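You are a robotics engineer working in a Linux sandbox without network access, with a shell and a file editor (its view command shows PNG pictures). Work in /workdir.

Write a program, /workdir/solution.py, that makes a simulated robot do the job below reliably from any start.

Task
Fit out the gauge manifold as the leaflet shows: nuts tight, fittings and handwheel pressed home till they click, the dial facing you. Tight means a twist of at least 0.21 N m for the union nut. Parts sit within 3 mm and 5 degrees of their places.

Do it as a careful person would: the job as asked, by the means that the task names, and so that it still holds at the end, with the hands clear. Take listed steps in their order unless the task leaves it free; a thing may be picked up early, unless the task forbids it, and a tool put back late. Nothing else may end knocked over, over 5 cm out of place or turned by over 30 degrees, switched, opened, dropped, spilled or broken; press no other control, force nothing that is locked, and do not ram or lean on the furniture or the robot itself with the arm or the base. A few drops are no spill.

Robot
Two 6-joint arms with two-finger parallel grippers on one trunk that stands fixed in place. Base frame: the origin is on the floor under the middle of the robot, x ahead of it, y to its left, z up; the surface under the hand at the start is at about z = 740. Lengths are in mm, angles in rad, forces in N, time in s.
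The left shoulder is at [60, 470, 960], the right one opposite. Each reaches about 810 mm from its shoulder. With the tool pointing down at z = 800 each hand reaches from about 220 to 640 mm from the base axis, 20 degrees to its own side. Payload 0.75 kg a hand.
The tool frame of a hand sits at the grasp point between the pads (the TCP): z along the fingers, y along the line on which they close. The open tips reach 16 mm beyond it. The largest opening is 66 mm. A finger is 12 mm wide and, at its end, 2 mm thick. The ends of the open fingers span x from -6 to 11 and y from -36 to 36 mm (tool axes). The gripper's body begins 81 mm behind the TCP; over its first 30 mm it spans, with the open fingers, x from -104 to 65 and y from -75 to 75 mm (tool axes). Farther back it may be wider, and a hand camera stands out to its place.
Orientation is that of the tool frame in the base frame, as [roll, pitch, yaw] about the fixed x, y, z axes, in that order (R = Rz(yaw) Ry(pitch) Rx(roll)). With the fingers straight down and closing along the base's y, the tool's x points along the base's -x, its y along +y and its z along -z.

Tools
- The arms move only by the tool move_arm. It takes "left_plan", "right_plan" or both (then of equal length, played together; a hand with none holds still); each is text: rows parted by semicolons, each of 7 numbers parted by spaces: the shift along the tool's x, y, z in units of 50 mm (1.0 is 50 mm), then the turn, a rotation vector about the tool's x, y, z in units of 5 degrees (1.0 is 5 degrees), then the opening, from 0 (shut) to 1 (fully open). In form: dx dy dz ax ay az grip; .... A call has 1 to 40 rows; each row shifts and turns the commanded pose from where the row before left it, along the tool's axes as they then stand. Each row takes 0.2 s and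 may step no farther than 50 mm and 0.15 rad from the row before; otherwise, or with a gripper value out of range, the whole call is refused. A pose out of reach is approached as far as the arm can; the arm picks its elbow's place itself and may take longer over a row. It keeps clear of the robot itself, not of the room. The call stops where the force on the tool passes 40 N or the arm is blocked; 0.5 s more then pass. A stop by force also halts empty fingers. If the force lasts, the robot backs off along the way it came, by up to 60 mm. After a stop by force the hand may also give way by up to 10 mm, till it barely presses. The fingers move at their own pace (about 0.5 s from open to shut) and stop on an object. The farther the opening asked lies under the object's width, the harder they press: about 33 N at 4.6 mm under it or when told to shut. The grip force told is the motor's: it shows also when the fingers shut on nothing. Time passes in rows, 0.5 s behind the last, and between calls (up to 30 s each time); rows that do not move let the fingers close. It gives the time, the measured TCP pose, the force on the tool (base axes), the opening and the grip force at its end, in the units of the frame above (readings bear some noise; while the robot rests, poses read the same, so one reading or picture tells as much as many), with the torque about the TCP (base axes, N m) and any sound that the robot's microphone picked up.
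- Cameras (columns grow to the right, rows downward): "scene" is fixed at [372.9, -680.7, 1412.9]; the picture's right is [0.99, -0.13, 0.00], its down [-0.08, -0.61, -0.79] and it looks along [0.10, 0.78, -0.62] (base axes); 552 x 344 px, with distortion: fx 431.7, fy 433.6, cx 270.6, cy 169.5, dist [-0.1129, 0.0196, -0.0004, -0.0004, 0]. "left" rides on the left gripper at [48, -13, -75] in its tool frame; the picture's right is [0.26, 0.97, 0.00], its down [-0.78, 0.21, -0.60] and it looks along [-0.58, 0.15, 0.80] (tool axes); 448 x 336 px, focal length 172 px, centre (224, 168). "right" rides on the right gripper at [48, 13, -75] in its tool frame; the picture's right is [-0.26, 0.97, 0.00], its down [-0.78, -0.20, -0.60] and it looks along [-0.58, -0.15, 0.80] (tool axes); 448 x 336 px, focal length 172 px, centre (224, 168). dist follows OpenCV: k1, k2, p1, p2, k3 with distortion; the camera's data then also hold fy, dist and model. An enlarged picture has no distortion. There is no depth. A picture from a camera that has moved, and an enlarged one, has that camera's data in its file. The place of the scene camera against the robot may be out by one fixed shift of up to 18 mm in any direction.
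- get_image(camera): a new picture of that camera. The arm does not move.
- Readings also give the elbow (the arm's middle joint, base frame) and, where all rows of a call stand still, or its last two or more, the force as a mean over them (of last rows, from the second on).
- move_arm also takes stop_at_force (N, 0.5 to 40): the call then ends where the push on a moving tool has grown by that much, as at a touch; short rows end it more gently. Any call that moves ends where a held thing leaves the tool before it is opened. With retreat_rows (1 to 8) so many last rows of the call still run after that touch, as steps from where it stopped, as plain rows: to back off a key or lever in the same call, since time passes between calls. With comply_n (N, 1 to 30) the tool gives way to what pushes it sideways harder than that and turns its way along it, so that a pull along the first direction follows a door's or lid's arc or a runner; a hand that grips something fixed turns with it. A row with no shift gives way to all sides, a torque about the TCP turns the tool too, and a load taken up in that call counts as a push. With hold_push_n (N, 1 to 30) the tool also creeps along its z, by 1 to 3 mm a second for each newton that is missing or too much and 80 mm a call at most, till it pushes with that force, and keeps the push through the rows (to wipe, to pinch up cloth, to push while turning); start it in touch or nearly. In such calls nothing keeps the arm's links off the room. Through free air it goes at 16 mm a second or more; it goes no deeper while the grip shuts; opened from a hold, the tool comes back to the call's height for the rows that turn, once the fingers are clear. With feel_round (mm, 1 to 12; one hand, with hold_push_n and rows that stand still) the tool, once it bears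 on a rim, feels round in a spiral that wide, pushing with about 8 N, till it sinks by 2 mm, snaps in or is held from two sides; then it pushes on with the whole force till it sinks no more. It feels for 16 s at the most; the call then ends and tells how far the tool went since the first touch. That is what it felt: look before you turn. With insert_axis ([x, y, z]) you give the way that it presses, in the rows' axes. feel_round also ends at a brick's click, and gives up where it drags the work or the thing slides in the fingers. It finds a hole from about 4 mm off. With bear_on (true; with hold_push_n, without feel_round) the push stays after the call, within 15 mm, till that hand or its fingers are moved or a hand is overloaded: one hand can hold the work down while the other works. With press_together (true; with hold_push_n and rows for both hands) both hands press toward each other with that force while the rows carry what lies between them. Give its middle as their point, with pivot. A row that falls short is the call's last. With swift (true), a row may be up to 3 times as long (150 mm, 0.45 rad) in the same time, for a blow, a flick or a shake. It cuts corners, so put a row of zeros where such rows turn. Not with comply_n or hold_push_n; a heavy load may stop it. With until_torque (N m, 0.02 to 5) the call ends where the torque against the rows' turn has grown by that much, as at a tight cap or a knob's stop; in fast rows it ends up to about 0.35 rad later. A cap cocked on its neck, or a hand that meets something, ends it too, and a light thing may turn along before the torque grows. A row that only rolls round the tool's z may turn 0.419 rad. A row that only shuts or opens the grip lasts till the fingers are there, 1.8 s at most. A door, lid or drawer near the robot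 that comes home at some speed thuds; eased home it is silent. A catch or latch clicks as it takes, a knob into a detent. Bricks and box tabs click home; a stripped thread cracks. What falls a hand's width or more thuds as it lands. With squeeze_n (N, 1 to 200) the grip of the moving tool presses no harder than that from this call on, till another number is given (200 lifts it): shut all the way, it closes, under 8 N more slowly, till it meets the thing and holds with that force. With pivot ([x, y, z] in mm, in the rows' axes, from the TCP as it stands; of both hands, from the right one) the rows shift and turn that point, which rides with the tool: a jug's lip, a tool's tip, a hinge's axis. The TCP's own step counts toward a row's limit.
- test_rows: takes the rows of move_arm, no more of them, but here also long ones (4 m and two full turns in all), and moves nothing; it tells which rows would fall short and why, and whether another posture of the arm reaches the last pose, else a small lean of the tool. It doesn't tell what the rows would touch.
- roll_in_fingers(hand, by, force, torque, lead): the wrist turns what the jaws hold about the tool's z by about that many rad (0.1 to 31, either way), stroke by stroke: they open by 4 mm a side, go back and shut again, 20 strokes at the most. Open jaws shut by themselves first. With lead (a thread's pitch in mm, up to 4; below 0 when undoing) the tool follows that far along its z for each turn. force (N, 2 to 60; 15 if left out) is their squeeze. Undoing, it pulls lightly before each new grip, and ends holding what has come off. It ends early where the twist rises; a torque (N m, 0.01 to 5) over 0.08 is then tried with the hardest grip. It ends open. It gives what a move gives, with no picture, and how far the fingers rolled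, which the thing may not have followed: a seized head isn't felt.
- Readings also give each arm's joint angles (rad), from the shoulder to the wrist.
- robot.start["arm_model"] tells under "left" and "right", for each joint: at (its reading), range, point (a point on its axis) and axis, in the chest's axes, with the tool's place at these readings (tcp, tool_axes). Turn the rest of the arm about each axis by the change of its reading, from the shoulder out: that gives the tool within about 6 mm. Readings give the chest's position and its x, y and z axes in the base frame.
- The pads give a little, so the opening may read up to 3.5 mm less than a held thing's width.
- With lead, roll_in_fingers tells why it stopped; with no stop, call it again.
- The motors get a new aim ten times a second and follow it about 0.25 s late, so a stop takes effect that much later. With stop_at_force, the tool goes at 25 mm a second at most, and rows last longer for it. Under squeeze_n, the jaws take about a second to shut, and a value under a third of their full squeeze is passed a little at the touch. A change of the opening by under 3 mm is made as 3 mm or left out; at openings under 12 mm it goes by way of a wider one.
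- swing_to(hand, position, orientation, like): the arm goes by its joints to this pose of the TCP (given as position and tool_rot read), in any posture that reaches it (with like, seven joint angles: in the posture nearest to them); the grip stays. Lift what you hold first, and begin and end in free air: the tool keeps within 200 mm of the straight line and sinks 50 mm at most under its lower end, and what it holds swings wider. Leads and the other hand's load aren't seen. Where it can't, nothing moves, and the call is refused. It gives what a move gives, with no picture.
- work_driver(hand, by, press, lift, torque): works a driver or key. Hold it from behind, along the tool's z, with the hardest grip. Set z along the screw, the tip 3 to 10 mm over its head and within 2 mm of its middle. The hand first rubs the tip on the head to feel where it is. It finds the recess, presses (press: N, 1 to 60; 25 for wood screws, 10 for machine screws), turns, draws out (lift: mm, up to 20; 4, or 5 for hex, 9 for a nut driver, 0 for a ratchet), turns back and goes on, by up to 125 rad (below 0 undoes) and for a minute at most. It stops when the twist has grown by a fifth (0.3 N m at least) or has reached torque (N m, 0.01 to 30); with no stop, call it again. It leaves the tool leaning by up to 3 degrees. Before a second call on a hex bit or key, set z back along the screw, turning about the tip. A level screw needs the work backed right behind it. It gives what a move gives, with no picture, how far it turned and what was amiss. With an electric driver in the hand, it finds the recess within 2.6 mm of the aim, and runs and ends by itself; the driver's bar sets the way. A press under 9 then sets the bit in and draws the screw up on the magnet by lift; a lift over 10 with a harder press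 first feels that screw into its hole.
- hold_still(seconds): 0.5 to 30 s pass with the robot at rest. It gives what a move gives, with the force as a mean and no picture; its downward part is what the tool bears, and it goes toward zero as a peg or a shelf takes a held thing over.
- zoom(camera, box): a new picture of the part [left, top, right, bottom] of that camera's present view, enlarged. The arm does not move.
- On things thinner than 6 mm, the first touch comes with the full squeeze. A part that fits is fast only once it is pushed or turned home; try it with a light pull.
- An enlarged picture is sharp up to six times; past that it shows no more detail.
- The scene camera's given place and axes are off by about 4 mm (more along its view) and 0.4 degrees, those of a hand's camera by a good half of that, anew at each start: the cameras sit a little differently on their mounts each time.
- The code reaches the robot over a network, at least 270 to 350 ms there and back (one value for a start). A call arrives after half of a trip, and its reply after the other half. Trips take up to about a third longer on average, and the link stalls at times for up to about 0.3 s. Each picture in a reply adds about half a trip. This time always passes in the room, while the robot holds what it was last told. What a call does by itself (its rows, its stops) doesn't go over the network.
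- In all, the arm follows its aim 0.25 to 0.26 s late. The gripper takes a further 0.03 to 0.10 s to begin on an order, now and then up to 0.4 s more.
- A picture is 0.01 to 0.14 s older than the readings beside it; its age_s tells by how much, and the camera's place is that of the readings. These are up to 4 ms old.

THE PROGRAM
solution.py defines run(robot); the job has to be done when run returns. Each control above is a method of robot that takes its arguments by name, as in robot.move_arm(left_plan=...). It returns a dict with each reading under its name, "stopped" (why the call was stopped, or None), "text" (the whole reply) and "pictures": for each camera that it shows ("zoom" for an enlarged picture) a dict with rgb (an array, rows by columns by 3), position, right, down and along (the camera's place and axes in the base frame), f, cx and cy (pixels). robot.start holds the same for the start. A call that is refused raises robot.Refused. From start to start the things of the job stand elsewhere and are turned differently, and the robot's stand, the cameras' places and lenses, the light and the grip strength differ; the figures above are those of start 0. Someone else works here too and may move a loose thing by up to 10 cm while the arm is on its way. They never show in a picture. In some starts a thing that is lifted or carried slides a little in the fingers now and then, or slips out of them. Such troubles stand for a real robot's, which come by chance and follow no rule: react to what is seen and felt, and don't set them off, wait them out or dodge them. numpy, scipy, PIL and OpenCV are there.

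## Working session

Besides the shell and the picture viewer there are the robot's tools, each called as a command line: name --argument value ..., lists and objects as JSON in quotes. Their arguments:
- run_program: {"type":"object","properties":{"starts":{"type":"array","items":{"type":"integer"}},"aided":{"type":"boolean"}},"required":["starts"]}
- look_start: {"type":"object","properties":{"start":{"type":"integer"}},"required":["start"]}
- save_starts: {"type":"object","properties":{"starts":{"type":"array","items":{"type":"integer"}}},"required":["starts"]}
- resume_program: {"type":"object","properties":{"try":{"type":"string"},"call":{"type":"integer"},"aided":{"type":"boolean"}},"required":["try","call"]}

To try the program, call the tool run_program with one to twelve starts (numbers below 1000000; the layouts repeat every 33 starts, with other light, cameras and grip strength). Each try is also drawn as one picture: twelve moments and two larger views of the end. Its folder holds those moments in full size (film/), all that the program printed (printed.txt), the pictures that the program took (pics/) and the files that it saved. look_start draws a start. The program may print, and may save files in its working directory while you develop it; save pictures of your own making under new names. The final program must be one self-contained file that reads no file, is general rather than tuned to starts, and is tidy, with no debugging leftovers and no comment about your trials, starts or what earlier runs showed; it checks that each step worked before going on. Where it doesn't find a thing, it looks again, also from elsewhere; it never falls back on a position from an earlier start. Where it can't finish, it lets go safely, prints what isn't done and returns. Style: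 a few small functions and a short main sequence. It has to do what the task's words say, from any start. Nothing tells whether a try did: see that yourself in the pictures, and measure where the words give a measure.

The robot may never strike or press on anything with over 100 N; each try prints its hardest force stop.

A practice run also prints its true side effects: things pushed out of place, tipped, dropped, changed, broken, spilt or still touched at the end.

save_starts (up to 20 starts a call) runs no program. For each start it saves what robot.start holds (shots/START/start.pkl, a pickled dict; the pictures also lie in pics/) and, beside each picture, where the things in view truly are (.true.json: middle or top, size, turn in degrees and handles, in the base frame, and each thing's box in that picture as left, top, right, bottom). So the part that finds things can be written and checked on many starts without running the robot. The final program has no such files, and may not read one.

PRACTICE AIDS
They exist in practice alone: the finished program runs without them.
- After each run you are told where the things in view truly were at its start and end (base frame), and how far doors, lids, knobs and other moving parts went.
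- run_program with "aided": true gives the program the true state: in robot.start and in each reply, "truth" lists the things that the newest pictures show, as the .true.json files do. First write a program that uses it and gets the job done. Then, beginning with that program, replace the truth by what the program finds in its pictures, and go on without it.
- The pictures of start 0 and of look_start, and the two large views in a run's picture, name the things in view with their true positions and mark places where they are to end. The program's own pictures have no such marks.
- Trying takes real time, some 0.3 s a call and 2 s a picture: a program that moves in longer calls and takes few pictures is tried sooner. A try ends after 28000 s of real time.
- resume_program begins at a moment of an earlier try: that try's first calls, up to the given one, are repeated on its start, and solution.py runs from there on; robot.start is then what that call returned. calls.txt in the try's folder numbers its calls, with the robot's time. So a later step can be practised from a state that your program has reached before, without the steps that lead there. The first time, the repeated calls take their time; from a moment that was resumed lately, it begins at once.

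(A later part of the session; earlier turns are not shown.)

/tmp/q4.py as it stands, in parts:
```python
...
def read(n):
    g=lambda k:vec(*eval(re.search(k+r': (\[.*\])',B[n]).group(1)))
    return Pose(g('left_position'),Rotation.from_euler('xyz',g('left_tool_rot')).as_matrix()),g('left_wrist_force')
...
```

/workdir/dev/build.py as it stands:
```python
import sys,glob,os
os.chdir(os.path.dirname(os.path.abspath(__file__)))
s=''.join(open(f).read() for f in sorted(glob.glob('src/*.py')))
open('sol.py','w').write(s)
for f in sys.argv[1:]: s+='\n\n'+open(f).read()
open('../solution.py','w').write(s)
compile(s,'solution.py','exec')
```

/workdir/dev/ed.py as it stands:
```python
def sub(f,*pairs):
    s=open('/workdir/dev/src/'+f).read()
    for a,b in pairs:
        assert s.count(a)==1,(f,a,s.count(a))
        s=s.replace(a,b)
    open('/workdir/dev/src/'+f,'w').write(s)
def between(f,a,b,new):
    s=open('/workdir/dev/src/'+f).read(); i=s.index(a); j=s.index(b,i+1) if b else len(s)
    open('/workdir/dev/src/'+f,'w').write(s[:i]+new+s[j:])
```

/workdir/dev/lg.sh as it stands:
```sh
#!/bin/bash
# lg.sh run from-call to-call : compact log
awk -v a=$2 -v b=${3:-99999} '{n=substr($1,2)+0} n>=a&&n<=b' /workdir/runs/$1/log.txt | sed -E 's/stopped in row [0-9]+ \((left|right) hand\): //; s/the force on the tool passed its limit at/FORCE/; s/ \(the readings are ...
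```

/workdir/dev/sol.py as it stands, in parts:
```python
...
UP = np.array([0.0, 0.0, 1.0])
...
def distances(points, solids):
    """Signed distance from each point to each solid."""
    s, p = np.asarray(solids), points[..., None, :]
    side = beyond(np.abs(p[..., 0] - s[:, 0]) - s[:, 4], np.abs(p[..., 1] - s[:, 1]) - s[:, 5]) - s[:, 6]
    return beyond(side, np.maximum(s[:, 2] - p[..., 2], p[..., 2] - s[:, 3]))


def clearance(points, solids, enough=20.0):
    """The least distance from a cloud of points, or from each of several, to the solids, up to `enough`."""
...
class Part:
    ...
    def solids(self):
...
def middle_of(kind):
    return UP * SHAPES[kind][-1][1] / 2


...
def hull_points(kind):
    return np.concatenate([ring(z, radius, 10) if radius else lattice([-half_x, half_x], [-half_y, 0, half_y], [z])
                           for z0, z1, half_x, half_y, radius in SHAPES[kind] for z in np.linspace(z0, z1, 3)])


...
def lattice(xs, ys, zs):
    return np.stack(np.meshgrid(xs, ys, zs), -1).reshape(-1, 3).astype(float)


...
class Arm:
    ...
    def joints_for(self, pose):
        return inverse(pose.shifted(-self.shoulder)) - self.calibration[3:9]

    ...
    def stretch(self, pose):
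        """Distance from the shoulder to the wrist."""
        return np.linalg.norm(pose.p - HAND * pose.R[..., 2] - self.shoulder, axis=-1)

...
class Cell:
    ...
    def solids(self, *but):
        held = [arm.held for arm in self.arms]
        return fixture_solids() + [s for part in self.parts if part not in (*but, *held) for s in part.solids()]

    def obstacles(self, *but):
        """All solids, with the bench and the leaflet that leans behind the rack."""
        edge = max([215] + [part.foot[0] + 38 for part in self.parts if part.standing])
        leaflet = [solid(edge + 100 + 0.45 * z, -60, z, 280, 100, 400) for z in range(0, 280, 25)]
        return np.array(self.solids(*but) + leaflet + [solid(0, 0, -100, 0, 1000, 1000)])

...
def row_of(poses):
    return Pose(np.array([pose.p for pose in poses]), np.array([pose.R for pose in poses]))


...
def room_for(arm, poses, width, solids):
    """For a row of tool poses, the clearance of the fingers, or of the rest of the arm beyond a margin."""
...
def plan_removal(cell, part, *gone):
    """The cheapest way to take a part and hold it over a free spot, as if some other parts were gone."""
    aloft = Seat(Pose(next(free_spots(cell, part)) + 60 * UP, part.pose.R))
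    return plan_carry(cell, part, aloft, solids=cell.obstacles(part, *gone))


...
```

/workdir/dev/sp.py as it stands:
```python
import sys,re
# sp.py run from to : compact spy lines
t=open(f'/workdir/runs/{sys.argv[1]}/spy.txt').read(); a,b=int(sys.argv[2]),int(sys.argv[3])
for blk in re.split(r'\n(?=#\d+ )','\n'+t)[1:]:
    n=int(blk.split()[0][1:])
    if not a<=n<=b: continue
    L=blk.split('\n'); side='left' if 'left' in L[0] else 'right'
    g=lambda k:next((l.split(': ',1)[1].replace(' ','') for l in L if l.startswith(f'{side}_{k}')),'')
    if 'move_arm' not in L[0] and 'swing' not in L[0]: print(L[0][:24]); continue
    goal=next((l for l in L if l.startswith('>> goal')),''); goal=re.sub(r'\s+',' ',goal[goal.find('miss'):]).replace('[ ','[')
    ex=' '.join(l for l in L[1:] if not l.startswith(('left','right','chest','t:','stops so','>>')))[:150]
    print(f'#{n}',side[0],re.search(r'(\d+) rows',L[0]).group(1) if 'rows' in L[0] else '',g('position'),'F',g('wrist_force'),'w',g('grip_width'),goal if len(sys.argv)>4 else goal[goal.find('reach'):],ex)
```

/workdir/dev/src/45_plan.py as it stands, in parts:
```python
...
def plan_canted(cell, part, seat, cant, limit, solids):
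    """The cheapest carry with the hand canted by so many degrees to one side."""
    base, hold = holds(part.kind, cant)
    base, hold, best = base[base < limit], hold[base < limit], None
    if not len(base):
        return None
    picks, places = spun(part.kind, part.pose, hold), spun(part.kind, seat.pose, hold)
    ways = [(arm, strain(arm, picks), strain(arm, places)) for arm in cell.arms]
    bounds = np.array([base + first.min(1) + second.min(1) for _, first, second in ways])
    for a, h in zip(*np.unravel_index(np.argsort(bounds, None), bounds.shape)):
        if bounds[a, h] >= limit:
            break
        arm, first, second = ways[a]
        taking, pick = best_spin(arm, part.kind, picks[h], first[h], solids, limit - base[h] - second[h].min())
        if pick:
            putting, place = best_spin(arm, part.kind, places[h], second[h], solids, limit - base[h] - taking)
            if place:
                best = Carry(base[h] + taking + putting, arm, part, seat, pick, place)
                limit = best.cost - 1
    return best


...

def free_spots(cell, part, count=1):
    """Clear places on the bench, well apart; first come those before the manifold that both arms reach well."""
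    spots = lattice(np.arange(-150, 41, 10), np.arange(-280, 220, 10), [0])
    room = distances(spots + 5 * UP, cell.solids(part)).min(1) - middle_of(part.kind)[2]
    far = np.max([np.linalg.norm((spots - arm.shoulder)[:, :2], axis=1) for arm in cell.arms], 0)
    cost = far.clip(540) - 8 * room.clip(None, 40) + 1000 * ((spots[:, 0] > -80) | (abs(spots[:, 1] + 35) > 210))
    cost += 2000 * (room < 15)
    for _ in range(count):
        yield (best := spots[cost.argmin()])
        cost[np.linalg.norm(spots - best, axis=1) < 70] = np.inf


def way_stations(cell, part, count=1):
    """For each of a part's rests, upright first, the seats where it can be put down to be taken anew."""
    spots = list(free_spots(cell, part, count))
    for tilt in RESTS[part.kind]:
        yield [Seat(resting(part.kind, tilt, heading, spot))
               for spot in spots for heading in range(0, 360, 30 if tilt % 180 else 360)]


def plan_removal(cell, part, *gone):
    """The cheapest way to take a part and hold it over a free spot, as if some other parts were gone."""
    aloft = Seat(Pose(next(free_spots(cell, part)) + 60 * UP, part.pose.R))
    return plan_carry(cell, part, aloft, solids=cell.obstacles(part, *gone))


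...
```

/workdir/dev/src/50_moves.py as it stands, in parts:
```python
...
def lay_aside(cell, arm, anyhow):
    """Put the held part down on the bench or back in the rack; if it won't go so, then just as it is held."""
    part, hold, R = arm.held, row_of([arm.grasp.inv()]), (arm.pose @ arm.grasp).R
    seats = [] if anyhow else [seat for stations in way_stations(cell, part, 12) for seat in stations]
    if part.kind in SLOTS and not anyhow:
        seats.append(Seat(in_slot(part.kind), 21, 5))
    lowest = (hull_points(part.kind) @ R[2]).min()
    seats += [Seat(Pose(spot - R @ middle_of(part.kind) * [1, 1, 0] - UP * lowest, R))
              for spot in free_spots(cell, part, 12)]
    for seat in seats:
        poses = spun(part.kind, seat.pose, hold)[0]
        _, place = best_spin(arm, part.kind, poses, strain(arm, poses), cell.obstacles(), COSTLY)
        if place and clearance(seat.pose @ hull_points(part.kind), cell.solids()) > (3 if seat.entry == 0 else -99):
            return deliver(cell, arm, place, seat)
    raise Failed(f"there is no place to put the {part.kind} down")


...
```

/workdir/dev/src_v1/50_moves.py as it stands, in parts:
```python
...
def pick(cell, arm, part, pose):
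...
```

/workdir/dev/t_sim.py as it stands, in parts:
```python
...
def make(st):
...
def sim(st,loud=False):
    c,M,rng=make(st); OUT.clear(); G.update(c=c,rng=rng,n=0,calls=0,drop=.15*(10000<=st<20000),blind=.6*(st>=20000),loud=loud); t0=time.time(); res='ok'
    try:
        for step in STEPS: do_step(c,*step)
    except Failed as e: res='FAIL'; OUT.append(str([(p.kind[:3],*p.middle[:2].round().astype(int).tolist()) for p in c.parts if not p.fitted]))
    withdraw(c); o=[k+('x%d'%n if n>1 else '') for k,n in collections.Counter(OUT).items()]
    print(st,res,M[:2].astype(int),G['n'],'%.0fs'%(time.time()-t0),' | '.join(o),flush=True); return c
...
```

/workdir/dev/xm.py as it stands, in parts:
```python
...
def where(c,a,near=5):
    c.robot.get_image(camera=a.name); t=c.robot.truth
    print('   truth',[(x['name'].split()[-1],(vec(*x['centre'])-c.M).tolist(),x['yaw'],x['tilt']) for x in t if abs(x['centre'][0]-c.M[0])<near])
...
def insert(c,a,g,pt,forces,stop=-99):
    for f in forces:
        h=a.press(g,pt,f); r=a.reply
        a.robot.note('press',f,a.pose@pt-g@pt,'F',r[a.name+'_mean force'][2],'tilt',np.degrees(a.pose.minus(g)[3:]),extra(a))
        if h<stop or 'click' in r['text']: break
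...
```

```bash
cd /workdir/dev; cat > /tmp/e1.py <<'E'
from ed import *
between('45_plan.py','def free_spots(','def way_stations(','''def free_spots(cell, part):
    """Clear places on the bench, well apart; first come those before the manifold that both arms reach well."""
    spots = lattice(np.arange(-150, 41, 10), np.arange(-280, 220, 10), [0])
    room = distances(spots + 5 * UP, cell.solids(part)).min(1) - middle_of(part.kind)[2]
    far = np.max([np.linalg.norm((spots - arm.shoulder)[:, :2], axis=1) for arm in cell.arms], 0)
    outlying = (spots[:, 0] > -80) | (abs(spots[:, 1] + 35) > 210)
    cost = np.where(room > 4, far.clip(540) - 8 * room.clip(None, 40) + 1000 * outlying, np.inf)
    found = []
    while not found or np.isfinite(cost.min()):
        found.append(spots[cost.argmin()])
        cost[np.linalg.norm(spots - found[-1], axis=1) < 70] = np.inf
    return found


''')
sub('45_plan.py',('spots = list(free_spots(cell, part, count))','spots = free_spots(cell, part)[:count]'),('next(free_spots(cell, part))','free_spots(cell, part)[0]'))
sub('50_moves.py',('''for spot in free_spots(cell, part, 12)]''','for spot in free_spots(cell, part)]'),
("way_stations(cell, part, 12)","way_stations(cell, part, None)"),
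("        if place and clearance(seat.pose @ hull_points(part.kind), cell.solids()) > (3 if seat.entry == 0 else -99):\n","        if place:\n"))
E
PYTHONPATH=. python3 /tmp/e1.py; python3 build.py; ./par.sh 20000-20009 20010-20019 2000 | sed -E 's/\| [a-z]{3}\[[^|]*//g' | cut -c1-330
```

```text
20000 ok [460   0] 19 64s !the ferrule has turned in the fingersx7 | !the nut has turned in the fingersx5 | !the sensor has turned in the fingersx4
20001 ok [410 150] 24 24s !the ferrule has turned in the fingersx17 | !the nut has turned in the fingers | !the vent has turned in the fingersx9 | !the dial has turned in the fingers | !the sensor has turned in the fingersx4 | !the handwheel has turned in the fingersx2
20002 ok [460 -50] 24 41s !the ferrule has turned in the fingersx9 | !the nut has turned in the fingersx12 | !the hose has turned in the fingersx7 | !the vent has turned in the fingersx6 | !the sensor has turned in the fingers | !the handwheel has turned in the fingers
20003 ok [460 100] 16 10s !the ferrule has turned in the fingersx2 | !the nut has turned in the fingersx7 | !the vent has turned in the fingersx2 | !the sensor has turned in the fingersx8 | !the handwheel has turned in the fingers
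20004 FAIL [460  50] 3 3s !the ferrule has turned in the fingersx3 | !no arm can get at the ferrule | [('ven', 110, -110), ('dia', 110, -40), ('hos', 110, 30), ('sen', 110, 100), ('nut', -154, 91), ('nut', 34, 175), ('nut', 175, 64), ('nut', -167, -25), ('han', -44, -9), ('fer', 192, -84)]
20005 ok [460   0] 29 21s !the ferrule has turned in the fingersx11 | !the nut has turned in the fingersx2 | !the hose has turned in the fingersx2 | !the vent has turned in the fingersx6 | !the sensor has turned in the fingersx2 | !the handwheel has turned in the fingersx3
20006 ok [ 460 -100] 21 17s !the ferrule has turned in the fingersx3 | !the nut has turned in the fingersx2 | !the hose has turned in the fingers | !the dial has turned in the fingers | !the sensor has turned in the fingersx2
20007 ok [460 100] 22 11s !the ferrule has turned in the fingersx7 | !the nut has turned in the fingersx7 | !the hose has turned in the fingersx8 | !the vent has turned in the fingers | !the dial has turned in the fingersx2 | !the sensor has turned in the fingersx8
20008 ok [510  50] 24 16s !the ferrule has turned in the fingersx3 | !the nut has turned in the fingersx8 | !the hose has turned in the fingersx5 | !the vent has turned in the fingersx2 | !the sensor has turned in the fingersx3 | !the handwheel has turned in the fingersx6
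20009 ok [460   0] 25 21s !the ferrule has turned in the fingersx7 | !the nut has turned in the fingersx3 | !the hose has turned in the fingers | !the vent has turned in the fingersx3 | !the dial has turned in the fingersx3 | !the sensor has turned in the fingersx4
20010 ok [460   0] 19 38s !the ferrule has turned in the fingers | !the nut has turned in the fingersx2 | !the hose has turned in the fingers | !the vent has turned in the fingersx2 | !the sensor has turned in the fingers | !the handwheel has turned in the fingersx3
20011 ok [460  50] 20 70s !the ferrule has turned in the fingersx3 | !the nut has turned in the fingersx5 | !the vent has turned in the fingersx2 | !the sensor has turned in the fingersx2 | !the handwheel has turned in the fingersx3
20012 ok [510   0] 21 15s !the ferrule has turned in the fingersx9 | !the nut has turned in the fingersx4 | !the vent has turned in the fingers | !the dial has turned in the fingers | !the sensor has turned in the fingers | !the handwheel has turned in the fingersx2
20013 ok [460   0] 18 26s !the ferrule has turned in the fingersx8 | !the nut has turned in the fingersx7 | !the handwheel has turned in the fingers
20014 ok [460   0] 26 13s !the ferrule has turned in the fingersx3 | !the nut has turned in the fingersx5 | !the hose has turned in the fingers | !the vent has turned in the fingersx4 | !the dial has turned in the fingers | !the sensor has turned in the fingersx2 | !the handwheel has turned in the fingersx9
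20015 ok [460 -50] 21 14s !the ferrule has turned in the fingersx6 | !the nut has turned in the fingers | !the hose has turned in the fingersx2 | !the dial has turned in the fingersx2 | !the sensor has turned in the fingersx6 | !the handwheel has turned in the fingers
20016 ok [460 100] 20 31s !the ferrule has turned in the fingersx7 | !the nut has turned in the fingersx3 | !the hose has turned in the fingersx2 | !the dial has turned in the fingers
20017 ok [460 -50] 18 15s !the ferrule has turned in the fingersx2 | !the nut has turned in the fingersx7 | !the hose has turned in the fingersx8 | !the vent has turned in the fingers | !the sensor has turned in the fingersx2 | !the handwheel has turned in the fingersx2
20018 ok [ 460 -100] 25 14s !the ferrule has turned in the fingersx6 | !the nut has turned in the fingersx3 | !the hose has turned in the fingersx7 | !the vent has turned in the fingersx10 | !the dial has turned in the fingers | !the handwheel has turned in the fingersx2
20019 ok [410 100] 24 24s !the ferrule has turned in the fingersx9 | !the nut has turned in the fingersx8 | !the vent has turned in the fingers | !the handwheel has turned in the fingersx6
```

```bash
cd /workdir/dev; cat > /tmp/t.py <<'E'
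from t_sim import *
for st in (4,20004,40004,60004):
    c,M,rng=make(st); p=min(c.parts,key=lambda p:np.linalg.norm(p.foot-[192,-84,0])); 
    k=plan_removal(c,p)
    print(st,p.kind,p.foot,[np.degrees(a.calibration[3:9]).round(1) for a in c.arms])
    if k: print('  ',k.arm.name,'cost %.0f'%k.cost,'cant %.0f tilt %.0f'%(np.degrees(np.arcsin(k.pick.R[2,1])),np.degrees(np.arccos(-k.pick.R[2,2]))),'room',room_for(k.arm,row_of([k.pick]),25,c.obstacles(p)),'stretch %.0f'%k.arm.stretch(k.pick),np.degrees(k.arm.joints_for(k.pick)).round(0),k.pick.p,k.pick.R[:,2])
E
PYTHONPATH=. python3 /tmp/t.py; python3 - <<'E'
import sys; sys.path.insert(0,'/workdir/dev')
from t_sim import *
sim(20004,True)
E
grep -h "CARRY ferrule .19" ../runs/03*_start{4,37,70}/log.txt
```

```text
20004 FAIL [460  50] 3 3s fer[-92, 111] l c0 t0/0 r6.5/1.2 s439/506 | fer[-69, -52] l c0 t8/8 r6.5/1.4 s550/518 | !the ferrule has turned in the fingersx3 | fer[-90, -165] r c0 t22/22 r6.5/1.3 s395/571 | !no arm can get at the ferrule | [('ven', 110, -110), ('dia', 110, -40), ('hos', 110, 30), ('sen', 110, 100), ('nut', -154, 91), ('nut', 34, 175), ('nut', 175, 64), ('nut', -167, -25), ('han', -44, -9), ('fer', 192, -84)]Traceback (most recent call last):
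  File "/tmp/t.py", line 1, in <module>
    from t_sim import *
  File "/workdir/dev/t_sim.py", line 2, in <module>
    from t_plan import *
  File "/workdir/dev/t_plan.py", line 2, in <module>
    from sol import *
  File "/workdir/dev/sol.py", line 12, in <module>
    import cv2
ModuleNotFoundError: No module named 'cv2'
```

```bash
cd /workdir/dev; for x in 036_start78:560:610 036_start75:760:790 036_start82:650:680 036_start70:555:620 036_start74:190:240; do IFS=: read r a b <<< $x; echo == $r; ./lg.sh $r $a $b | grep -v reset | cut -c1-200; done
```

```text
== 036_start78
#566 stroke right 78/80 False w 31.0 -15 4 3 -11 -10 7 
#579 stroke right 80/80 False w 30.6 -7 5 -1 5 22 22 35 32 34 
#595 !! Upset FORCE 40 N
#595 recover 
#597 SCREW right tool 28 span 80
== 036_start75
#760 draw 0.2@-0/0.3 3.8@-2/0.9 5.7@-1/0.4 6.5@-0/0.8 8.0@-2/1.5 9.9@-1/1.1 10.5@-0/1.1 14.4@-2/1.0 16.2@-1/0.9 17.1@-0/1.0 19.7@-2/1.2 22.6@-1/0.7 24.6@-0/1.3
#762 hand sensor n150 s0.85 moved(tool) [-0.2,0.0,-0.4] [-0.1,-0.4,-0.3] w 28.8
#767 hand sensor n152 s0.86 moved(tool) [-0.5,0.3,0.3] [-0.1,-0.4,-0.1] w 28.8
#774 push True 0.8@0/0.7 1.1@0/1.8 -0.2@1/0.7 0.4@1/0.9 0.2@2/0.6
#778 look sensor n185 s0.91 True at [-118.8,-36.7,14.3] moved [7.2,4.9,-0.7] tilt 89.9 
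#778 carried False
#778 CARRY nut [181.8,44.4,1.1] tilt 0 left cost 61 cant -0 tool 44/44 reach 577/532 to [0.0,-78.0,51.7]
#784 look nut n136 s0.76 True at [180.3,44.7,1.8] moved [-1.5,0.3,0.7] tilt 0.5 
== 036_start82
#652 draw 2.2@-0/1.9 4.3@-0/0.9 6.5@-0/0.7 7.9@-0/0.7 10.8@-2/0.8 12.5@-1/0.7 14.5@-0/0.2 15.7@-0/0.2 17.2@-2/0.6 23.2@-3/2.7
#654 hand sensor n148 s0.84 moved(tool) [-1.2,1.1,-1.5] [-0.4,-1.9,-0.7] w 28.9
#659 hand sensor n157 s0.89 moved(tool) [-0.3,-0.1,0.3] [0.0,-0.2,0.1] w 28.9
#666 push True -0.5@0/1.5 -0.2@0/1.8 -0.4@1/1.4 -0.7@2/1.6
#670 look sensor n189 s0.93 True at [-131.3,-115.2,13.3] moved [-5.3,-3.6,-1.7] tilt 89.7 
#670 carried False
#670 CARRY nut [182.9,44.4,1.4] tilt 0 left cost 48 cant 0 tool 40/40 reach 554/473 to [0.0,-78.0,51.7]
#676 look nut n138 s0.76 True at [179.1,42.3,1.7] moved [-3.8,-2.1,0.4] tilt 0.7 
== 036_start70
#555 hand sensor n165 s0.91 moved(tool) [-0.6,0.9,-2.1] [-0.3,-2.4,-0.7] w 28.7
#559 hand sensor n169 s0.93 moved(tool) [-0.2,-0.1,0.2] [0.0,-0.2,0.1] w 28.7
#573 push True 0.6@0/1.5 0.1@0/0.7 -0.5@0/0.7 -1.0@0/0.9 -1.5@0/0.7 -1.8@0/0.7 -1.6@1/0.6 -1.4@2/0.6
#577 look sensor n192 s0.94 True at [-131.4,-94.6,12.9] moved [-5.4,-3.1,-2.1] tilt 89.6 
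#577 carried False
#577 CARRY nut [184.0,70.4,0.9] tilt 0 left cost 43 cant 0 tool 38/38 reach 553/511 to [0.0,-78.0,51.7]
#582 look nut n139 s0.80 True at [174.4,64.9,1.9] moved [-9.6,-5.4,1.1] tilt 0.6 
#582 !! Upset the nut has shifted
#582 recover 
#584 CARRY nut [174.4,64.9,1.9] tilt 1 left cost 45 cant -0 tool 35/36 reach 556/521 to [0.0,-78.0,51.7]
#590 look nut n156 s0.85 True at [174.0,65.7,2.1] moved [-0.4,0.8,0.2] tilt 0.9 
#599 hand nut n125 s0.85 moved(tool) [-0.2,-0.1,-0.2] [-0.2,-0.2,0.2] w 31.1
#602 hand nut n133 s0.90 moved(tool) [-0.0,-0.1,0.1] [0.2,0.0,-0.1] w 31.1
#618 push False 5.5@0/0.7 5.2@0/0.9 5.1@1/0.9 5.2@2/1.2 5.2@3/1.1
== 036_start74
#193 hand ferrule n64 s0.94 moved(tool) [0.1,0.1,-0.1] [-0.3,0.0,0.2] w 14.7
#208 push True 2.3@0/0.6 2.3@0/0.9 2.3@1/0.8 2.3@2/0.8 2.0@3/1.0 2.1@4/1.0 2.0@5/0.8 1.1@6/0.9 1.0@6/1.0 1.0@7/0.8 1.0@8/0.9 0.7@10/0.7
#212 look ferrule n71 s0.91 True at [-0.8,-78.3,50.9] moved [-0.8,-0.3,0.2] tilt 4.6 
#212 carried False
#212 CARRY ferrule [-0.8,-78.3,50.9] tilt 5 right cost 60 cant 1 tool 25/30 reach 549/535 to [0.0,-78.0,50.7]
#216 look ferrule n70 s0.92 True at [-0.5,-78.5,52.0] moved [0.3,-0.2,1.1] tilt 4.6 
#233 push True 1.1@0/0.3 1.6@0/0.2 1.1@1/0.2 1.2@1/0.4 1.1@2/0.2 1.5@3/0.4 1.4@4/0.3 1.4@5/0.3 1.3@6/0.3 1.4@7/0.4 1.3@9/0.6 1.3@10/0.5 1.0@12/0.7
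#237 look ferrule n72 s0.92 True at [-0.6,-78.1,50.8] moved [-0.6,-0.1,0.1] tilt 0.7 
#237 carried True
#237 STEP 4 nut dial real 449s
#237 CARRY nut [-199.5,206.8,1.9] tilt 0 left cost 2 cant 0 tool 0/0 reach 330/545 to [0.0,120.0,51.7]
```

```bash
cd /workdir/dev; ./lg.sh 036_start78 597 630 | cut -c1-200; python3 sp.py 036_start78 580 596 | cut -c1-110; grep -h "stroke.*True" ../runs/036*/log.txt | awk '{printf "%s:",$4; for(i=8;i<=NF;i++) printf " %s",$i; print ""}' | head -50
```

```text
#597 SCREW right tool 28 span 80
#598 reset right  [-0.2,-0.1,0.3] w 38.6 
#624 stroke right 80/80 False w 29.5 17 14 8 31 36 34 16 23 30 -8 27 20 31 32 23 26 28 36 3 16 32 25 14 11 23 
#580 r 2 [508.5,-16.5,809.5] F [-17.4,-21.3,-1.3] w 30.6 reach 579 
#581 r 2 [510.0,-15.7,810.2] F [-0.9,-0.7,1.1] w 40.6  
#582 r 13 [510.2,-16.5,805.2] F [-11.5,-8.0,3.3] w 40.6 reach 580 
#583 r 2 [509.2,-17.1,804.7] F [5.3,4.9,-1.2] w 40.6 reach 580 
#584 r 2 [509.0,-18.4,804.8] F [-11.7,-8.6,-1.0] w 40.6 reach 580 
#585 r 2 [510.5,-19.3,804.9] F [4.6,4.5,-0.6] w 31.2  
#586 r 2 [510.1,-19.6,804.7] F [16.8,14.5,0.0] w 31.1 reach 575 
#587 r 2 [509.8,-19.7,804.3] F [14.3,12.7,-1.2] w 30.8 reach 571 
#588 r 2 [509.3,-19.8,804.0] F [14.8,13.2,-0.5] w 30.6 reach 567 
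#589 r 3 [507.9,-20.7,803.4] F [14.3,11.7,-0.1] w 30.4 reach 557 
#590 r 2 [507.7,-20.7,803.3] F [11.1,8.9,0.7] w 30.5 reach 555 
#591 r 2 [507.3,-21.2,803.5] F [4.7,3.7,-0.2] w 30.6 reach 553 
#592 r 2 [506.4,-21.8,803.5] F [3.8,3.8,4.3] w 30.2 reach 552 
#593 r 2 [505.6,-22.0,803.6] F [-7.5,-8.5,13.7] w 29.8 reach 552 
#594 r 2 [504.9,-21.7,803.7] F [-25.1,-25.6,12.5] w 29.6 reach 553 
#595 r 2 [503.9,-22.3,803.9] F [-9.2,-10.2,-0.4] w 29.6  stopped in row 2 (right hand): the force on the tool 
#596 r 2 [504.7,-22.4,804.3] F [6.1,5.8,0.9] w 38.6  
111/170: 10 24 23 5 8 7 1 -2 15 4 39 51
43/170: 16 20 43 53
79/170: 6 5 24 21 29 26 31 23 11 14 29 40 50
34/170: 10 33 41 41
55/170: 3 16 22 30 34 42 44
77/90: 3 -4 2 7 23 32 45 42
30/170: 20 40 42
55/170: 2 17 22 23 36 41 46
108/170: 9 3 4 12 0 13 -2 47 53
90/170: 3 2 5 5 17 31 37 47 51
38/170: 16 33 37 45 46
127/130: -5 -2 -1 1 6 20 38 44 36 37 34 23 16 11 32 38
45/170: 25 25 21 16 29 37 38 47 44
33/170: 21 30 31 32 41 47
16/130: 21 37 40 39
84/130: 1 -6 3 35 22 23 13 12 28 36 42 47
107/170: 4 12 5 6 19 21 10 8 9 39 48
154/160: 5 1 9 7 8 8 6 -3 2 27 15 12 21 28 38 43
107/110: -5 -13 -0 -9 -3 8 21 32 38 42 41
24/90: 24 21 7 2 28 45
54/170: 18 26 33 26 6 19 37 42 43
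113/170: 17 39 29 24 8 11 32 30 34 9 10 10 11 3 30 40 42
51/110: -4 11 24 37 46 45
30/170: 18 38 42
60/170: 9 9 16 35 38 49
51/170: 16 15 29 29 41 47
84/100: 4 4 -2 41 35 33 18 23 2 23 33 41
33/170: 21 22 36 33 46 38
93/170: 3 10 4 12 20 15 28 26 37 36 47 51
66/170: 11 37 33 37 30 6 28 34 36 36 42 44
58/140: 9 22 22 2 22 26 33 37 46 42
69/130: 7 5 12 -3 39 45
51/170: 6 12 31 35 42 40
62/100: 13 30 43 33 34 32 17 32 36 38 40
78/80: 28 26 10 12 8 33 27 19 28 10 7 25 46 38 41
17/120: 6 39
29/170: 23 27 36 46 49
113/170: 25 24 12 13 8 6 8 21 17 24 30 23 8 4 8 45 46
90/100: -3 -6 12 11 11 29 36 39 44
55/170: 10 14 23 28 33 38 50
25/170: 21 28 38 40
66/170: 10 23 29 29 20 25 21 14 35 42 38 48
55/170: 8 15 22 30 37 40 40
40/110: 12 24 35 42 32 36 35 28 28 43
29/170: 33 33 37 43 55
86/170: 7 8 0 7 15 25 46 43
30/170: 20 38 47
82/170: 12 15 18 8 14 46 55
```

```bash
cd /workdir/dev; python3 build.py xh.py xt.py; python3 -c "import ast;ast.parse(open('/workdir/solution.py').read())"
```

```text
(no output)
```

run_program --starts '[99,104,105,106,113,114,116,117,102,110,108,115]'

```text
start 99: the program ran to its end; ended at 1865 s after 1116 calls; force stops 2, the hardest at 40 N; side effects: none; picture: runs/037_start99/film.png
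truly, at the start (base frame, mm): sealing ferrule middle [389.0, 46.0, 746.0], turned 141.0 degrees; sealing ferrule middle [405.0, 8.0, 746.0], turned 50.0 degrees; sealing ferrule middle [528.0, 208.0, 746.0], turned -154.0 degrees; union nut middle [318.0, -62.0, 749.0], turned 62.0 degrees; dial gauge middle [570.0, -40.0, 792.0], turned -90.0 degrees; union nut middle [572.0, -219.0, 749.0], turned 45.0 degrees; vacuum sensor middle [570.0, 100.0, 792.0], turned -90.0 degrees; union nut middle [497.0, -20.0, 749.0], turned 105.0 degrees; vent fitting middle [570.0, -110.0, 779.0], turned -90.0 degrees; hose nozzle middle [570.0, 30.0, 783.0], turned -90.0 degrees; valve handwheel middle [296.0, -142.0, 752.0], turned 15.0 degrees
truly, at the end (base frame, mm): union nut middle [460.0, 54.0, 797.0], turned -67.0 degrees; dial gauge middle [460.0, 120.0, 826.0], turned -92.0 degrees; union nut middle [460.0, -12.0, 797.0], turned -89.0 degrees; vacuum sensor middle [460.0, 54.0, 826.0], turned -126.0 degrees; union nut middle [460.0, -78.0, 797.0], turned -14.0 degrees; vent fitting middle [460.0, -12.0, 813.0], turned -82.0 degrees; union nut middle [460.0, 120.0, 797.0], turned 11.0 degrees; hose nozzle middle [460.0, -78.0, 817.0], turned -112.0 degrees; valve handwheel middle [460.0, -140.0, 802.0], turned 0.0 degrees; wear plate middle [560.0, -635.0, 752.0], turned -90.0 degrees

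start 104: the program ran to its end; ended at 1785 s after 1059 calls; force stops 0; side effects: none; picture: runs/037_start104/film.png
truly, at the start (base frame, mm): sealing ferrule middle [380.0, 16.0, 746.0], turned 67.0 degrees; sealing ferrule middle [526.0, 29.0, 746.0], turned 166.0 degrees; sealing ferrule middle [489.0, 127.0, 746.0], turned 107.0 degrees; sealing ferrule middle [276.0, 120.0, 746.0], turned -120.0 degrees; union nut middle [275.0, -151.0, 749.0], turned 96.0 degrees; dial gauge middle [570.0, -40.0, 792.0], turned -90.0 degrees; union nut middle [359.0, -276.0, 749.0], turned -39.0 degrees; vacuum sensor middle [570.0, 100.0, 792.0], turned -90.0 degrees; union nut middle [450.0, -264.0, 749.0], turned -32.0 degrees; vent fitting middle [570.0, -110.0, 779.0], turned -90.0 degrees; union nut middle [318.0, -4.0, 749.0], turned -147.0 degrees; hose nozzle middle [570.0, 30.0, 783.0], turned -90.0 degrees; valve handwheel middle [423.0, 212.0, 752.0], turned 163.0 degrees
truly, at the end (base frame, mm): union nut middle [460.0, 54.0, 797.0], turned -30.0 degrees; dial gauge middle [460.0, 120.0, 826.0], turned -91.0 degrees; union nut middle [460.0, -78.0, 797.0], turned 125.0 degrees; vacuum sensor middle [460.0, 54.0, 826.0], turned -126.0 degrees; union nut middle [460.0, -12.0, 797.0], turned 147.0 degrees; vent fitting middle [460.0, -12.0, 813.0], turned -84.0 degrees; union nut middle [460.0, 120.0, 797.0], turned 29.0 degrees; hose nozzle middle [460.0, -78.0, 817.0], turned -116.0 degrees; valve handwheel middle [460.0, -140.0, 802.0], turned 116.0 degrees; wear plate middle [560.0, -635.0, 752.0], turned -90.0 degrees

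start 105: the program ran to its end; ended at 1689 s after 1002 calls; force stops 1, the hardest at 48 N; side effects: none; picture: runs/037_start105/film.png
truly, at the start (base frame, mm): sealing ferrule middle [505.0, 42.0, 746.0], turned -94.0 degrees; sealing ferrule middle [475.0, 118.0, 746.0], turned 54.0 degrees; sealing ferrule middle [431.0, -77.0, 746.0], turned -143.0 degrees; sealing ferrule middle [403.0, -162.0, 746.0], turned -111.0 degrees; union nut middle [296.0, 97.0, 749.0], turned -69.0 degrees; dial gauge middle [570.0, -140.0, 792.0], turned -90.0 degrees; union nut middle [649.0, -186.0, 749.0], turned -71.0 degrees; vacuum sensor middle [570.0, 0.0, 792.0], turned -90.0 degrees; union nut middle [556.0, -327.0, 749.0], turned 169.0 degrees; vent fitting middle [570.0, -210.0, 779.0], turned -90.0 degrees; union nut middle [398.0, -301.0, 749.0], turned -172.0 degrees; hose nozzle middle [570.0, -70.0, 783.0], turned -90.0 degrees; valve handwheel middle [310.0, -130.0, 752.0], turned -114.0 degrees; leaflet middle [829.0, -213.0, 873.0], turned -82.0 degrees
truly, at the end (base frame, mm): sealing ferrule middle [460.0, -47.0, 797.0], turned -109.0 degrees; union nut middle [460.0, 20.0, 797.0], turned 80.0 degrees; dial gauge middle [460.0, 20.0, 826.0], turned -90.0 degrees; union nut middle [460.0, -178.0, 797.0], turned 45.0 degrees; vacuum sensor middle [460.0, -46.0, 826.0], turned -94.0 degrees; union nut middle [460.0, -46.0, 797.0], turned 36.0 degrees; vent fitting middle [460.0, -112.0, 813.0], turned -75.0 degrees; union nut middle [460.0, -112.0, 797.0], turned 46.0 degrees; hose nozzle middle [460.0, -178.0, 817.0], turned -61.0 degrees; valve handwheel middle [460.0, -240.0, 802.0], turned -145.0 degrees

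start 106: the program ran to its end; ended at 1836 s after 1124 calls; force stops 0; side effects: none; picture: runs/037_start106/film.png
truly, at the start (base frame, mm): sealing ferrule middle [415.0, 280.0, 746.0], turned 79.0 degrees; sealing ferrule middle [525.0, 254.0, 746.0], turned 103.0 degrees; sealing ferrule middle [371.0, 125.0, 746.0], turned -33.0 degrees; sealing ferrule middle [293.0, 232.0, 746.0], turned 140.0 degrees; union nut middle [406.0, 66.0, 749.0], turned 64.0 degrees; dial gauge middle [570.0, 60.0, 792.0], turned -90.0 degrees; union nut middle [515.0, -121.0, 749.0], turned 36.0 degrees; vacuum sensor middle [570.0, 200.0, 792.0], turned -90.0 degrees; union nut middle [412.0, -143.0, 749.0], turned -173.0 degrees; vent fitting middle [570.0, -10.0, 779.0], turned -90.0 degrees; union nut middle [366.0, 202.0, 749.0], turned -115.0 degrees; hose nozzle middle [570.0, 130.0, 783.0], turned -90.0 degrees; valve handwheel middle [292.0, -171.0, 752.0], turned 96.0 degrees
truly, at the end (base frame, mm): union nut middle [460.0, 154.0, 797.0], turned -100.0 degrees; dial gauge middle [460.0, 220.0, 826.0], turned -90.0 degrees; union nut middle [460.0, 88.0, 797.0], turned -80.0 degrees; vacuum sensor middle [460.0, 154.0, 826.0], turned -114.0 degrees; union nut middle [460.0, 22.0, 797.0], turned -15.0 degrees; vent fitting middle [460.0, 88.0, 813.0], turned -81.0 degrees; union nut middle [460.0, 220.0, 797.0], turned 103.0 degrees; hose nozzle middle [460.0, 22.0, 817.0], turned -105.0 degrees; valve handwheel middle [460.0, -40.0, 802.0], turned 90.0 degrees; wear plate middle [560.0, -535.0, 752.0], turned -90.0 degrees

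start 113: the program ran to its end; ended at 1790 s after 1029 calls; force stops 0; side effects: none; picture: runs/037_start113/film.png
truly, at the start (base frame, mm): sealing ferrule middle [325.0, 112.0, 746.0], turned -177.0 degrees; sealing ferrule middle [490.0, 215.0, 746.0], turned -122.0 degrees; sealing ferrule middle [298.0, -135.0, 746.0], turned 121.0 degrees; sealing ferrule middle [350.0, 211.0, 746.0], turned -45.0 degrees; union nut middle [347.0, 57.0, 749.0], turned -75.0 degrees; dial gauge middle [570.0, -40.0, 792.0], turned -90.0 degrees; union nut middle [632.0, 127.0, 749.0], turned 40.0 degrees; vacuum sensor middle [570.0, 100.0, 792.0], turned -90.0 degrees; union nut middle [390.0, -20.0, 749.0], turned 64.0 degrees; vent fitting middle [570.0, -110.0, 779.0], turned -90.0 degrees; union nut middle [339.0, -215.0, 749.0], turned 9.0 degrees; hose nozzle middle [570.0, 30.0, 783.0], turned -90.0 degrees; valve handwheel middle [304.0, -20.0, 752.0], turned -18.0 degrees
truly, at the end (base frame, mm): union nut middle [460.0, 120.0, 797.0], turned 86.0 degrees; dial gauge middle [460.0, 120.0, 826.0], turned -89.0 degrees; union nut middle [460.0, -78.0, 797.0], turned 179.0 degrees; vacuum sensor middle [460.0, 54.0, 826.0], turned -127.0 degrees; union nut middle [460.0, 54.0, 797.0], turned -126.0 degrees; vent fitting middle [460.0, -12.0, 813.0], turned -78.0 degrees; union nut middle [460.0, -12.0, 797.0], turned -142.0 degrees; hose nozzle middle [460.0, -78.0, 817.0], turned -113.0 degrees; valve handwheel middle [460.0, -140.0, 802.0], turned -40.0 degrees; wear plate middle [560.0, -635.0, 752.0], turned -90.0 degrees

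start 114: the program ran to its end; ended at 1712 s after 1017 calls; force stops 0; side effects: none; picture: runs/037_start114/film.png
truly, at the start (base frame, mm): sealing ferrule middle [385.0, 84.0, 746.0], turned 150.0 degrees; sealing ferrule middle [399.0, 151.0, 746.0], turned 125.0 degrees; sealing ferrule middle [510.0, -106.0, 746.0], turned -79.0 degrees; sealing ferrule middle [515.0, -48.0, 746.0], turned -15.0 degrees; union nut middle [389.0, -38.0, 749.0], turned 78.0 degrees; dial gauge middle [570.0, -90.0, 792.0], turned -90.0 degrees; union nut middle [408.0, -111.0, 749.0], turned 7.0 degrees; vacuum sensor middle [570.0, 50.0, 792.0], turned -90.0 degrees; union nut middle [321.0, -181.0, 749.0], turned 43.0 degrees; vent fitting middle [570.0, -160.0, 779.0], turned -90.0 degrees; union nut middle [278.0, -261.0, 749.0], turned 84.0 degrees; hose nozzle middle [570.0, -20.0, 783.0], turned -90.0 degrees; valve handwheel middle [317.0, -110.0, 752.0], turned 138.0 degrees
truly, at the end (base frame, mm): union nut middle [460.0, 70.0, 797.0], turned -105.0 degrees; dial gauge middle [460.0, 70.0, 826.0], turned -90.0 degrees; union nut middle [460.0, 4.0, 797.0], turned -145.0 degrees; vacuum sensor middle [460.0, 4.0, 826.0], turned -123.0 degrees; union nut middle [460.0, -62.0, 797.0], turned -110.0 degrees; vent fitting middle [460.0, -62.0, 813.0], turned -77.0 degrees; union nut middle [460.0, -128.0, 797.0], turned -68.0 degrees; hose nozzle middle [460.0, -128.0, 817.0], turned -87.0 degrees; valve handwheel middle [460.0, -190.0, 802.0], turned 110.0 degrees

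start 116: the program ran to its end; ended at 1783 s after 1046 calls; force stops 0; side effects: none; picture: runs/037_start116/film.png
truly, at the start (base frame, mm): sealing ferrule middle [315.0, -117.0, 746.0], turned -156.0 degrees; sealing ferrule middle [339.0, -65.0, 746.0], turned -148.0 degrees; sealing ferrule middle [274.0, -187.0, 746.0], turned 176.0 degrees; sealing ferrule middle [407.0, -39.0, 746.0], turned 136.0 degrees; union nut middle [539.0, -312.0, 749.0], turned 135.0 degrees; dial gauge middle [570.0, -90.0, 792.0], turned -90.0 degrees; union nut middle [539.0, 140.0, 749.0], turned 50.0 degrees; vacuum sensor middle [570.0, 50.0, 792.0], turned -90.0 degrees; union nut middle [315.0, 107.0, 749.0], turned 141.0 degrees; vent fitting middle [570.0, -160.0, 779.0], turned -90.0 degrees; union nut middle [501.0, -54.0, 749.0], turned -164.0 degrees; hose nozzle middle [570.0, -20.0, 783.0], turned -90.0 degrees; valve handwheel middle [374.0, 51.0, 752.0], turned 78.0 degrees
truly, at the end (base frame, mm): union nut middle [460.0, -62.0, 797.0], turned 8.0 degrees; dial gauge middle [460.0, 70.0, 826.0], turned -89.0 degrees; union nut middle [460.0, -128.0, 797.0], turned 151.0 degrees; vacuum sensor middle [460.0, 4.0, 826.0], turned -126.0 degrees; union nut middle [460.0, 70.0, 797.0], turned 1.0 degrees; vent fitting middle [460.0, -62.0, 813.0], turned -74.0 degrees; union nut middle [460.0, 4.0, 797.0], turned 31.0 degrees; hose nozzle middle [460.0, -128.0, 817.0], turned -64.0 degrees; valve handwheel middle [460.0, -190.0, 802.0], turned 55.0 degrees

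start 117: the program ran to its end; ended at 1635 s after 1003 calls; force stops 0; side effects: none; picture: runs/037_start117/film.png
truly, at the start (base frame, mm): sealing ferrule middle [271.0, -76.0, 746.0], turned 81.0 degrees; sealing ferrule middle [260.0, 39.0, 746.0], turned -157.0 degrees; sealing ferrule middle [381.0, -4.0, 746.0], turned -92.0 degrees; sealing ferrule middle [511.0, -169.0, 746.0], turned -87.0 degrees; union nut middle [362.0, -111.0, 749.0], turned -169.0 degrees; dial gauge middle [570.0, -140.0, 792.0], turned -90.0 degrees; union nut middle [339.0, 75.0, 749.0], turned 110.0 degrees; vacuum sensor middle [570.0, 0.0, 792.0], turned -90.0 degrees; union nut middle [416.0, -129.0, 749.0], turned 89.0 degrees; vent fitting middle [570.0, -210.0, 779.0], turned -90.0 degrees; union nut middle [527.0, -312.0, 749.0], turned 17.0 degrees; hose nozzle middle [570.0, -70.0, 783.0], turned -90.0 degrees; valve handwheel middle [303.0, -209.0, 752.0], turned -1.0 degrees
truly, at the end (base frame, mm): sealing ferrule middle [460.0, -46.0, 797.0], turned -75.0 degrees; union nut middle [460.0, -46.0, 797.0], turned -22.0 degrees; dial gauge middle [460.0, 20.0, 826.0], turned -90.0 degrees; union nut middle [460.0, 20.0, 797.0], turned -95.0 degrees; vacuum sensor middle [460.0, -46.0, 826.0], turned -95.0 degrees; union nut middle [460.0, -178.0, 797.0], turned -76.0 degrees; vent fitting middle [460.0, -112.0, 813.0], turned -75.0 degrees; union nut middle [460.0, -112.0, 797.0], turned -111.0 degrees; hose nozzle middle [460.0, -178.0, 817.0], turned -67.0 degrees; valve handwheel middle [460.0, -240.0, 802.0], turned -10.0 degrees

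start 102: the program ran to its end; ended at 1720 s after 1038 calls; force stops 0; side effects: none; picture: runs/037_start102/film.png
truly, at the start (base frame, mm): sealing ferrule middle [684.0, 176.0, 746.0], turned 106.0 degrees; sealing ferrule middle [430.0, 65.0, 746.0], turned -63.0 degrees; sealing ferrule middle [419.0, 270.0, 746.0], turned 54.0 degrees; sealing ferrule middle [507.0, 151.0, 746.0], turned -103.0 degrees; union nut middle [370.0, 253.0, 749.0], turned 161.0 degrees; dial gauge middle [570.0, 60.0, 792.0], turned -90.0 degrees; union nut middle [299.0, -138.0, 749.0], turned 124.0 degrees; vacuum sensor middle [570.0, 200.0, 792.0], turned -90.0 degrees; union nut middle [304.0, 179.0, 749.0], turned 26.0 degrees; vent fitting middle [570.0, -10.0, 779.0], turned -90.0 degrees; union nut middle [517.0, -101.0, 749.0], turned 12.0 degrees; hose nozzle middle [570.0, 130.0, 783.0], turned -90.0 degrees; valve handwheel middle [325.0, -20.0, 752.0], turned -97.0 degrees
truly, at the end (base frame, mm): union nut middle [460.0, 154.0, 797.0], turned -52.0 degrees; dial gauge middle [460.0, 220.0, 826.0], turned -90.0 degrees; union nut middle [460.0, 88.0, 797.0], turned -64.0 degrees; vacuum sensor middle [460.0, 154.0, 826.0], turned -104.0 degrees; union nut middle [460.0, 220.0, 797.0], turned -110.0 degrees; vent fitting middle [460.0, 88.0, 813.0], turned -78.0 degrees; union nut middle [460.0, 22.0, 797.0], turned 173.0 degrees; hose nozzle middle [460.0, 22.0, 817.0], turned -100.0 degrees; valve handwheel middle [460.0, -40.0, 802.0], turned -110.0 degrees; wear plate middle [560.0, -535.0, 752.0], turned -90.0 degrees

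start 110: the program ran to its end; ended at 1829 s after 1046 calls; force stops 0; side effects: none; picture: runs/037_start110/film.png
truly, at the start (base frame, mm): sealing ferrule middle [504.0, 225.0, 746.0], turned 7.0 degrees; sealing ferrule middle [322.0, -55.0, 746.0], turned 152.0 degrees; sealing ferrule middle [287.0, 210.0, 746.0], turned 135.0 degrees; sealing ferrule middle [300.0, 155.0, 746.0], turned 8.0 degrees; union nut middle [334.0, 29.0, 749.0], turned -168.0 degrees; dial gauge middle [570.0, 10.0, 792.0], turned -90.0 degrees; union nut middle [418.0, 79.0, 749.0], turned 25.0 degrees; vacuum sensor middle [570.0, 150.0, 792.0], turned -90.0 degrees; union nut middle [629.0, 186.0, 749.0], turned 49.0 degrees; vent fitting middle [570.0, -60.0, 779.0], turned -90.0 degrees; union nut middle [502.0, -7.0, 749.0], turned 108.0 degrees; hose nozzle middle [570.0, 80.0, 783.0], turned -90.0 degrees; valve handwheel middle [493.0, -164.0, 752.0], turned 164.0 degrees
truly, at the end (base frame, mm): union nut middle [460.0, 170.0, 797.0], turned -10.0 degrees; dial gauge middle [460.0, 170.0, 826.0], turned -91.0 degrees; union nut middle [460.0, 104.0, 797.0], turned 172.0 degrees; vacuum sensor middle [460.0, 104.0, 826.0], turned -114.0 degrees; union nut middle [460.0, -28.0, 797.0], turned -147.0 degrees; vent fitting middle [460.0, 38.0, 813.0], turned -84.0 degrees; union nut middle [460.0, 38.0, 797.0], turned -35.0 degrees; hose nozzle middle [460.0, -28.0, 817.0], turned -112.0 degrees; valve handwheel middle [460.0, -90.0, 802.0], turned 169.0 degrees; wear plate middle [560.0, -585.0, 752.0], turned -90.0 degrees

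start 108: the program ran to its end; ended at 1863 s after 1101 calls; force stops 0; side effects: none; picture: runs/037_start108/film.png
truly, at the start (base frame, mm): sealing ferrule middle [292.0, -27.0, 746.0], turned 72.0 degrees; sealing ferrule middle [329.0, -39.0, 746.0], turned 100.0 degrees; sealing ferrule middle [376.0, 48.0, 746.0], turned -45.0 degrees; sealing ferrule middle [492.0, 186.0, 746.0], turned -54.0 degrees; union nut middle [638.0, -156.0, 749.0], turned 83.0 degrees; dial gauge middle [570.0, -40.0, 792.0], turned -90.0 degrees; union nut middle [346.0, -213.0, 749.0], turned 32.0 degrees; vacuum sensor middle [570.0, 100.0, 792.0], turned -90.0 degrees; union nut middle [642.0, 44.0, 749.0], turned -109.0 degrees; vent fitting middle [570.0, -110.0, 779.0], turned -90.0 degrees; union nut middle [576.0, -193.0, 749.0], turned -130.0 degrees; hose nozzle middle [570.0, 30.0, 783.0], turned -90.0 degrees; valve handwheel middle [297.0, -130.0, 752.0], turned 37.0 degrees
truly, at the end (base frame, mm): union nut middle [460.0, -12.0, 797.0], turned -107.0 degrees; dial gauge middle [460.0, 120.0, 826.0], turned -89.0 degrees; union nut middle [460.0, 120.0, 797.0], turned -77.0 degrees; vacuum sensor middle [460.0, 54.0, 826.0], turned 1.0 degrees; union nut middle [460.0, -78.0, 797.0], turned 76.0 degrees; vent fitting middle [460.0, -12.0, 813.0], turned -87.0 degrees; union nut middle [460.0, 54.0, 797.0], turned 61.0 degrees; hose nozzle middle [460.0, -78.0, 817.0], turned -107.0 degrees; valve handwheel middle [460.0, -140.0, 802.0], turned 30.0 degrees; wear plate middle [560.0, -635.0, 752.0], turned -90.0 degrees

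start 115: the program ran to its end; ended at 1763 s after 1062 calls; force stops 0; side effects: none; picture: runs/037_start115/film.png
truly, at the start (base frame, mm): sealing ferrule middle [292.0, 177.0, 746.0], turned -129.0 degrees; sealing ferrule middle [400.0, 297.0, 746.0], turned -114.0 degrees; sealing ferrule middle [505.0, 26.0, 746.0], turned -3.0 degrees; sealing ferrule middle [548.0, 304.0, 746.0], turned -162.0 degrees; union nut middle [367.0, -23.0, 749.0], turned -179.0 degrees; dial gauge middle [570.0, 60.0, 792.0], turned -90.0 degrees; union nut middle [639.0, 142.0, 749.0], turned -136.0 degrees; vacuum sensor middle [570.0, 200.0, 792.0], turned -90.0 degrees; union nut middle [414.0, -166.0, 749.0], turned -14.0 degrees; vent fitting middle [570.0, -10.0, 779.0], turned -90.0 degrees; union nut middle [361.0, 160.0, 749.0], turned -24.0 degrees; hose nozzle middle [570.0, 130.0, 783.0], turned -90.0 degrees; valve handwheel middle [316.0, -80.0, 752.0], turned 62.0 degrees
truly, at the end (base frame, mm): union nut middle [460.0, 154.0, 797.0], turned 55.0 degrees; dial gauge middle [460.0, 220.0, 826.0], turned -90.0 degrees; union nut middle [460.0, 22.0, 797.0], turned 16.0 degrees; vacuum sensor middle [460.0, 154.0, 826.0], turned 20.0 degrees; union nut middle [460.0, 88.0, 797.0], turned -146.0 degrees; vent fitting middle [460.0, 88.0, 813.0], turned -80.0 degrees; union nut middle [460.0, 220.0, 797.0], turned 145.0 degrees; valve handwheel middle [460.0, -40.0, 802.0], turned 55.0 degrees; wear plate middle [560.0, -535.0, 752.0], turned -90.0 degrees
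```

```bash
cd /workdir/dev; cat > sumr.sh <<'E'
#!/bin/bash
# sumr.sh run : per-start summary
for d in /workdir/runs/$1_*; do echo "== ${d##*_} snaps $(grep -c 'snap' $d/spy.txt) heard: $(grep -o 'heard: [a-z ]*' $d/spy.txt | sort | uniq -c | tr -s ' \n' ' ') $(cat $d/printed.txt | head -3)"; grep "!!\|carried False" $d/log.txt | sed -E 's/stopped in row [0-9]+ \((left|right) hand\): //; s/the force on the tool passed its limit at/FORCE/; s/ \(the readings.*//; s/; the commanded.*//; s/!! Upset //' | tr '\n' ' ' | cut -c1-500; echo; done | grep -v '^$'
E
chmod +x sumr.sh; ./sumr.sh 037; ./lg.sh 037_start115 700 2000 | grep -i "hose\|STEP" | cut -c1-150
```

```text
== start102 snaps 10 heard:  10 heard: snap  
== start104 snaps 10 heard:  10 heard: snap  
#134 the ferrule has shifted 
== start105 snaps 10 heard:  10 heard: snap  
#156 FORCE 48 N 
== start106 snaps 10 heard:  10 heard: snap  
#130 the ferrule is not where it was 
== start108 snaps 10 heard:  10 heard: snap  
#661 carried False 
== start110 snaps 10 heard:  10 heard: snap  
== start113 snaps 10 heard:  10 heard: snap  
#222 the nut is not where it was 
== start114 snaps 10 heard:  10 heard: snap  
== start115 snaps 10 heard:  10 heard: snap  
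#159 carried False #262 the nut is not where it was #631 carried False 
== start116 snaps 10 heard:  10 heard: snap  
== start117 snaps 10 heard:  10 heard: snap  
== start99 snaps 10 heard:  10 heard: snap  
#121 the ferrule is not where it was #651 FORCE 40 N #652 FORCE 40 N 
#753 STEP 8 hose None real 1195s
#753 CARRY hose [110.0,30.0,4.0] tilt 0 left cost 24 cant 0 tool 22/22 reach 545/534 to [0.0,-78.0,38.0]
#758 look hose n113 s0.73 True at [110.1,29.9,3.4] moved [0.1,-0.1,-0.6] tilt 1.6 
#778 hand hose n112 s0.77 moved(tool) [-2.6,0.3,0.9] [0.1,-3.0,0.0] w 16.6
#781 hand hose n108 s0.73 moved(tool) [0.3,0.0,-0.2] [-0.0,0.2,0.0] w 16.6
#819 look hose n120 s0.80 True at [-0.7,-77.4,36.2] moved [-0.7,0.6,-1.8] tilt 1.7 
#819 STEP 9 vent None real 1265s
#882 STEP 10 dial None real 1336s
#976 STEP 11 sensor None real 1439s
#1024 STEP 12 handwheel None real 1509s
```

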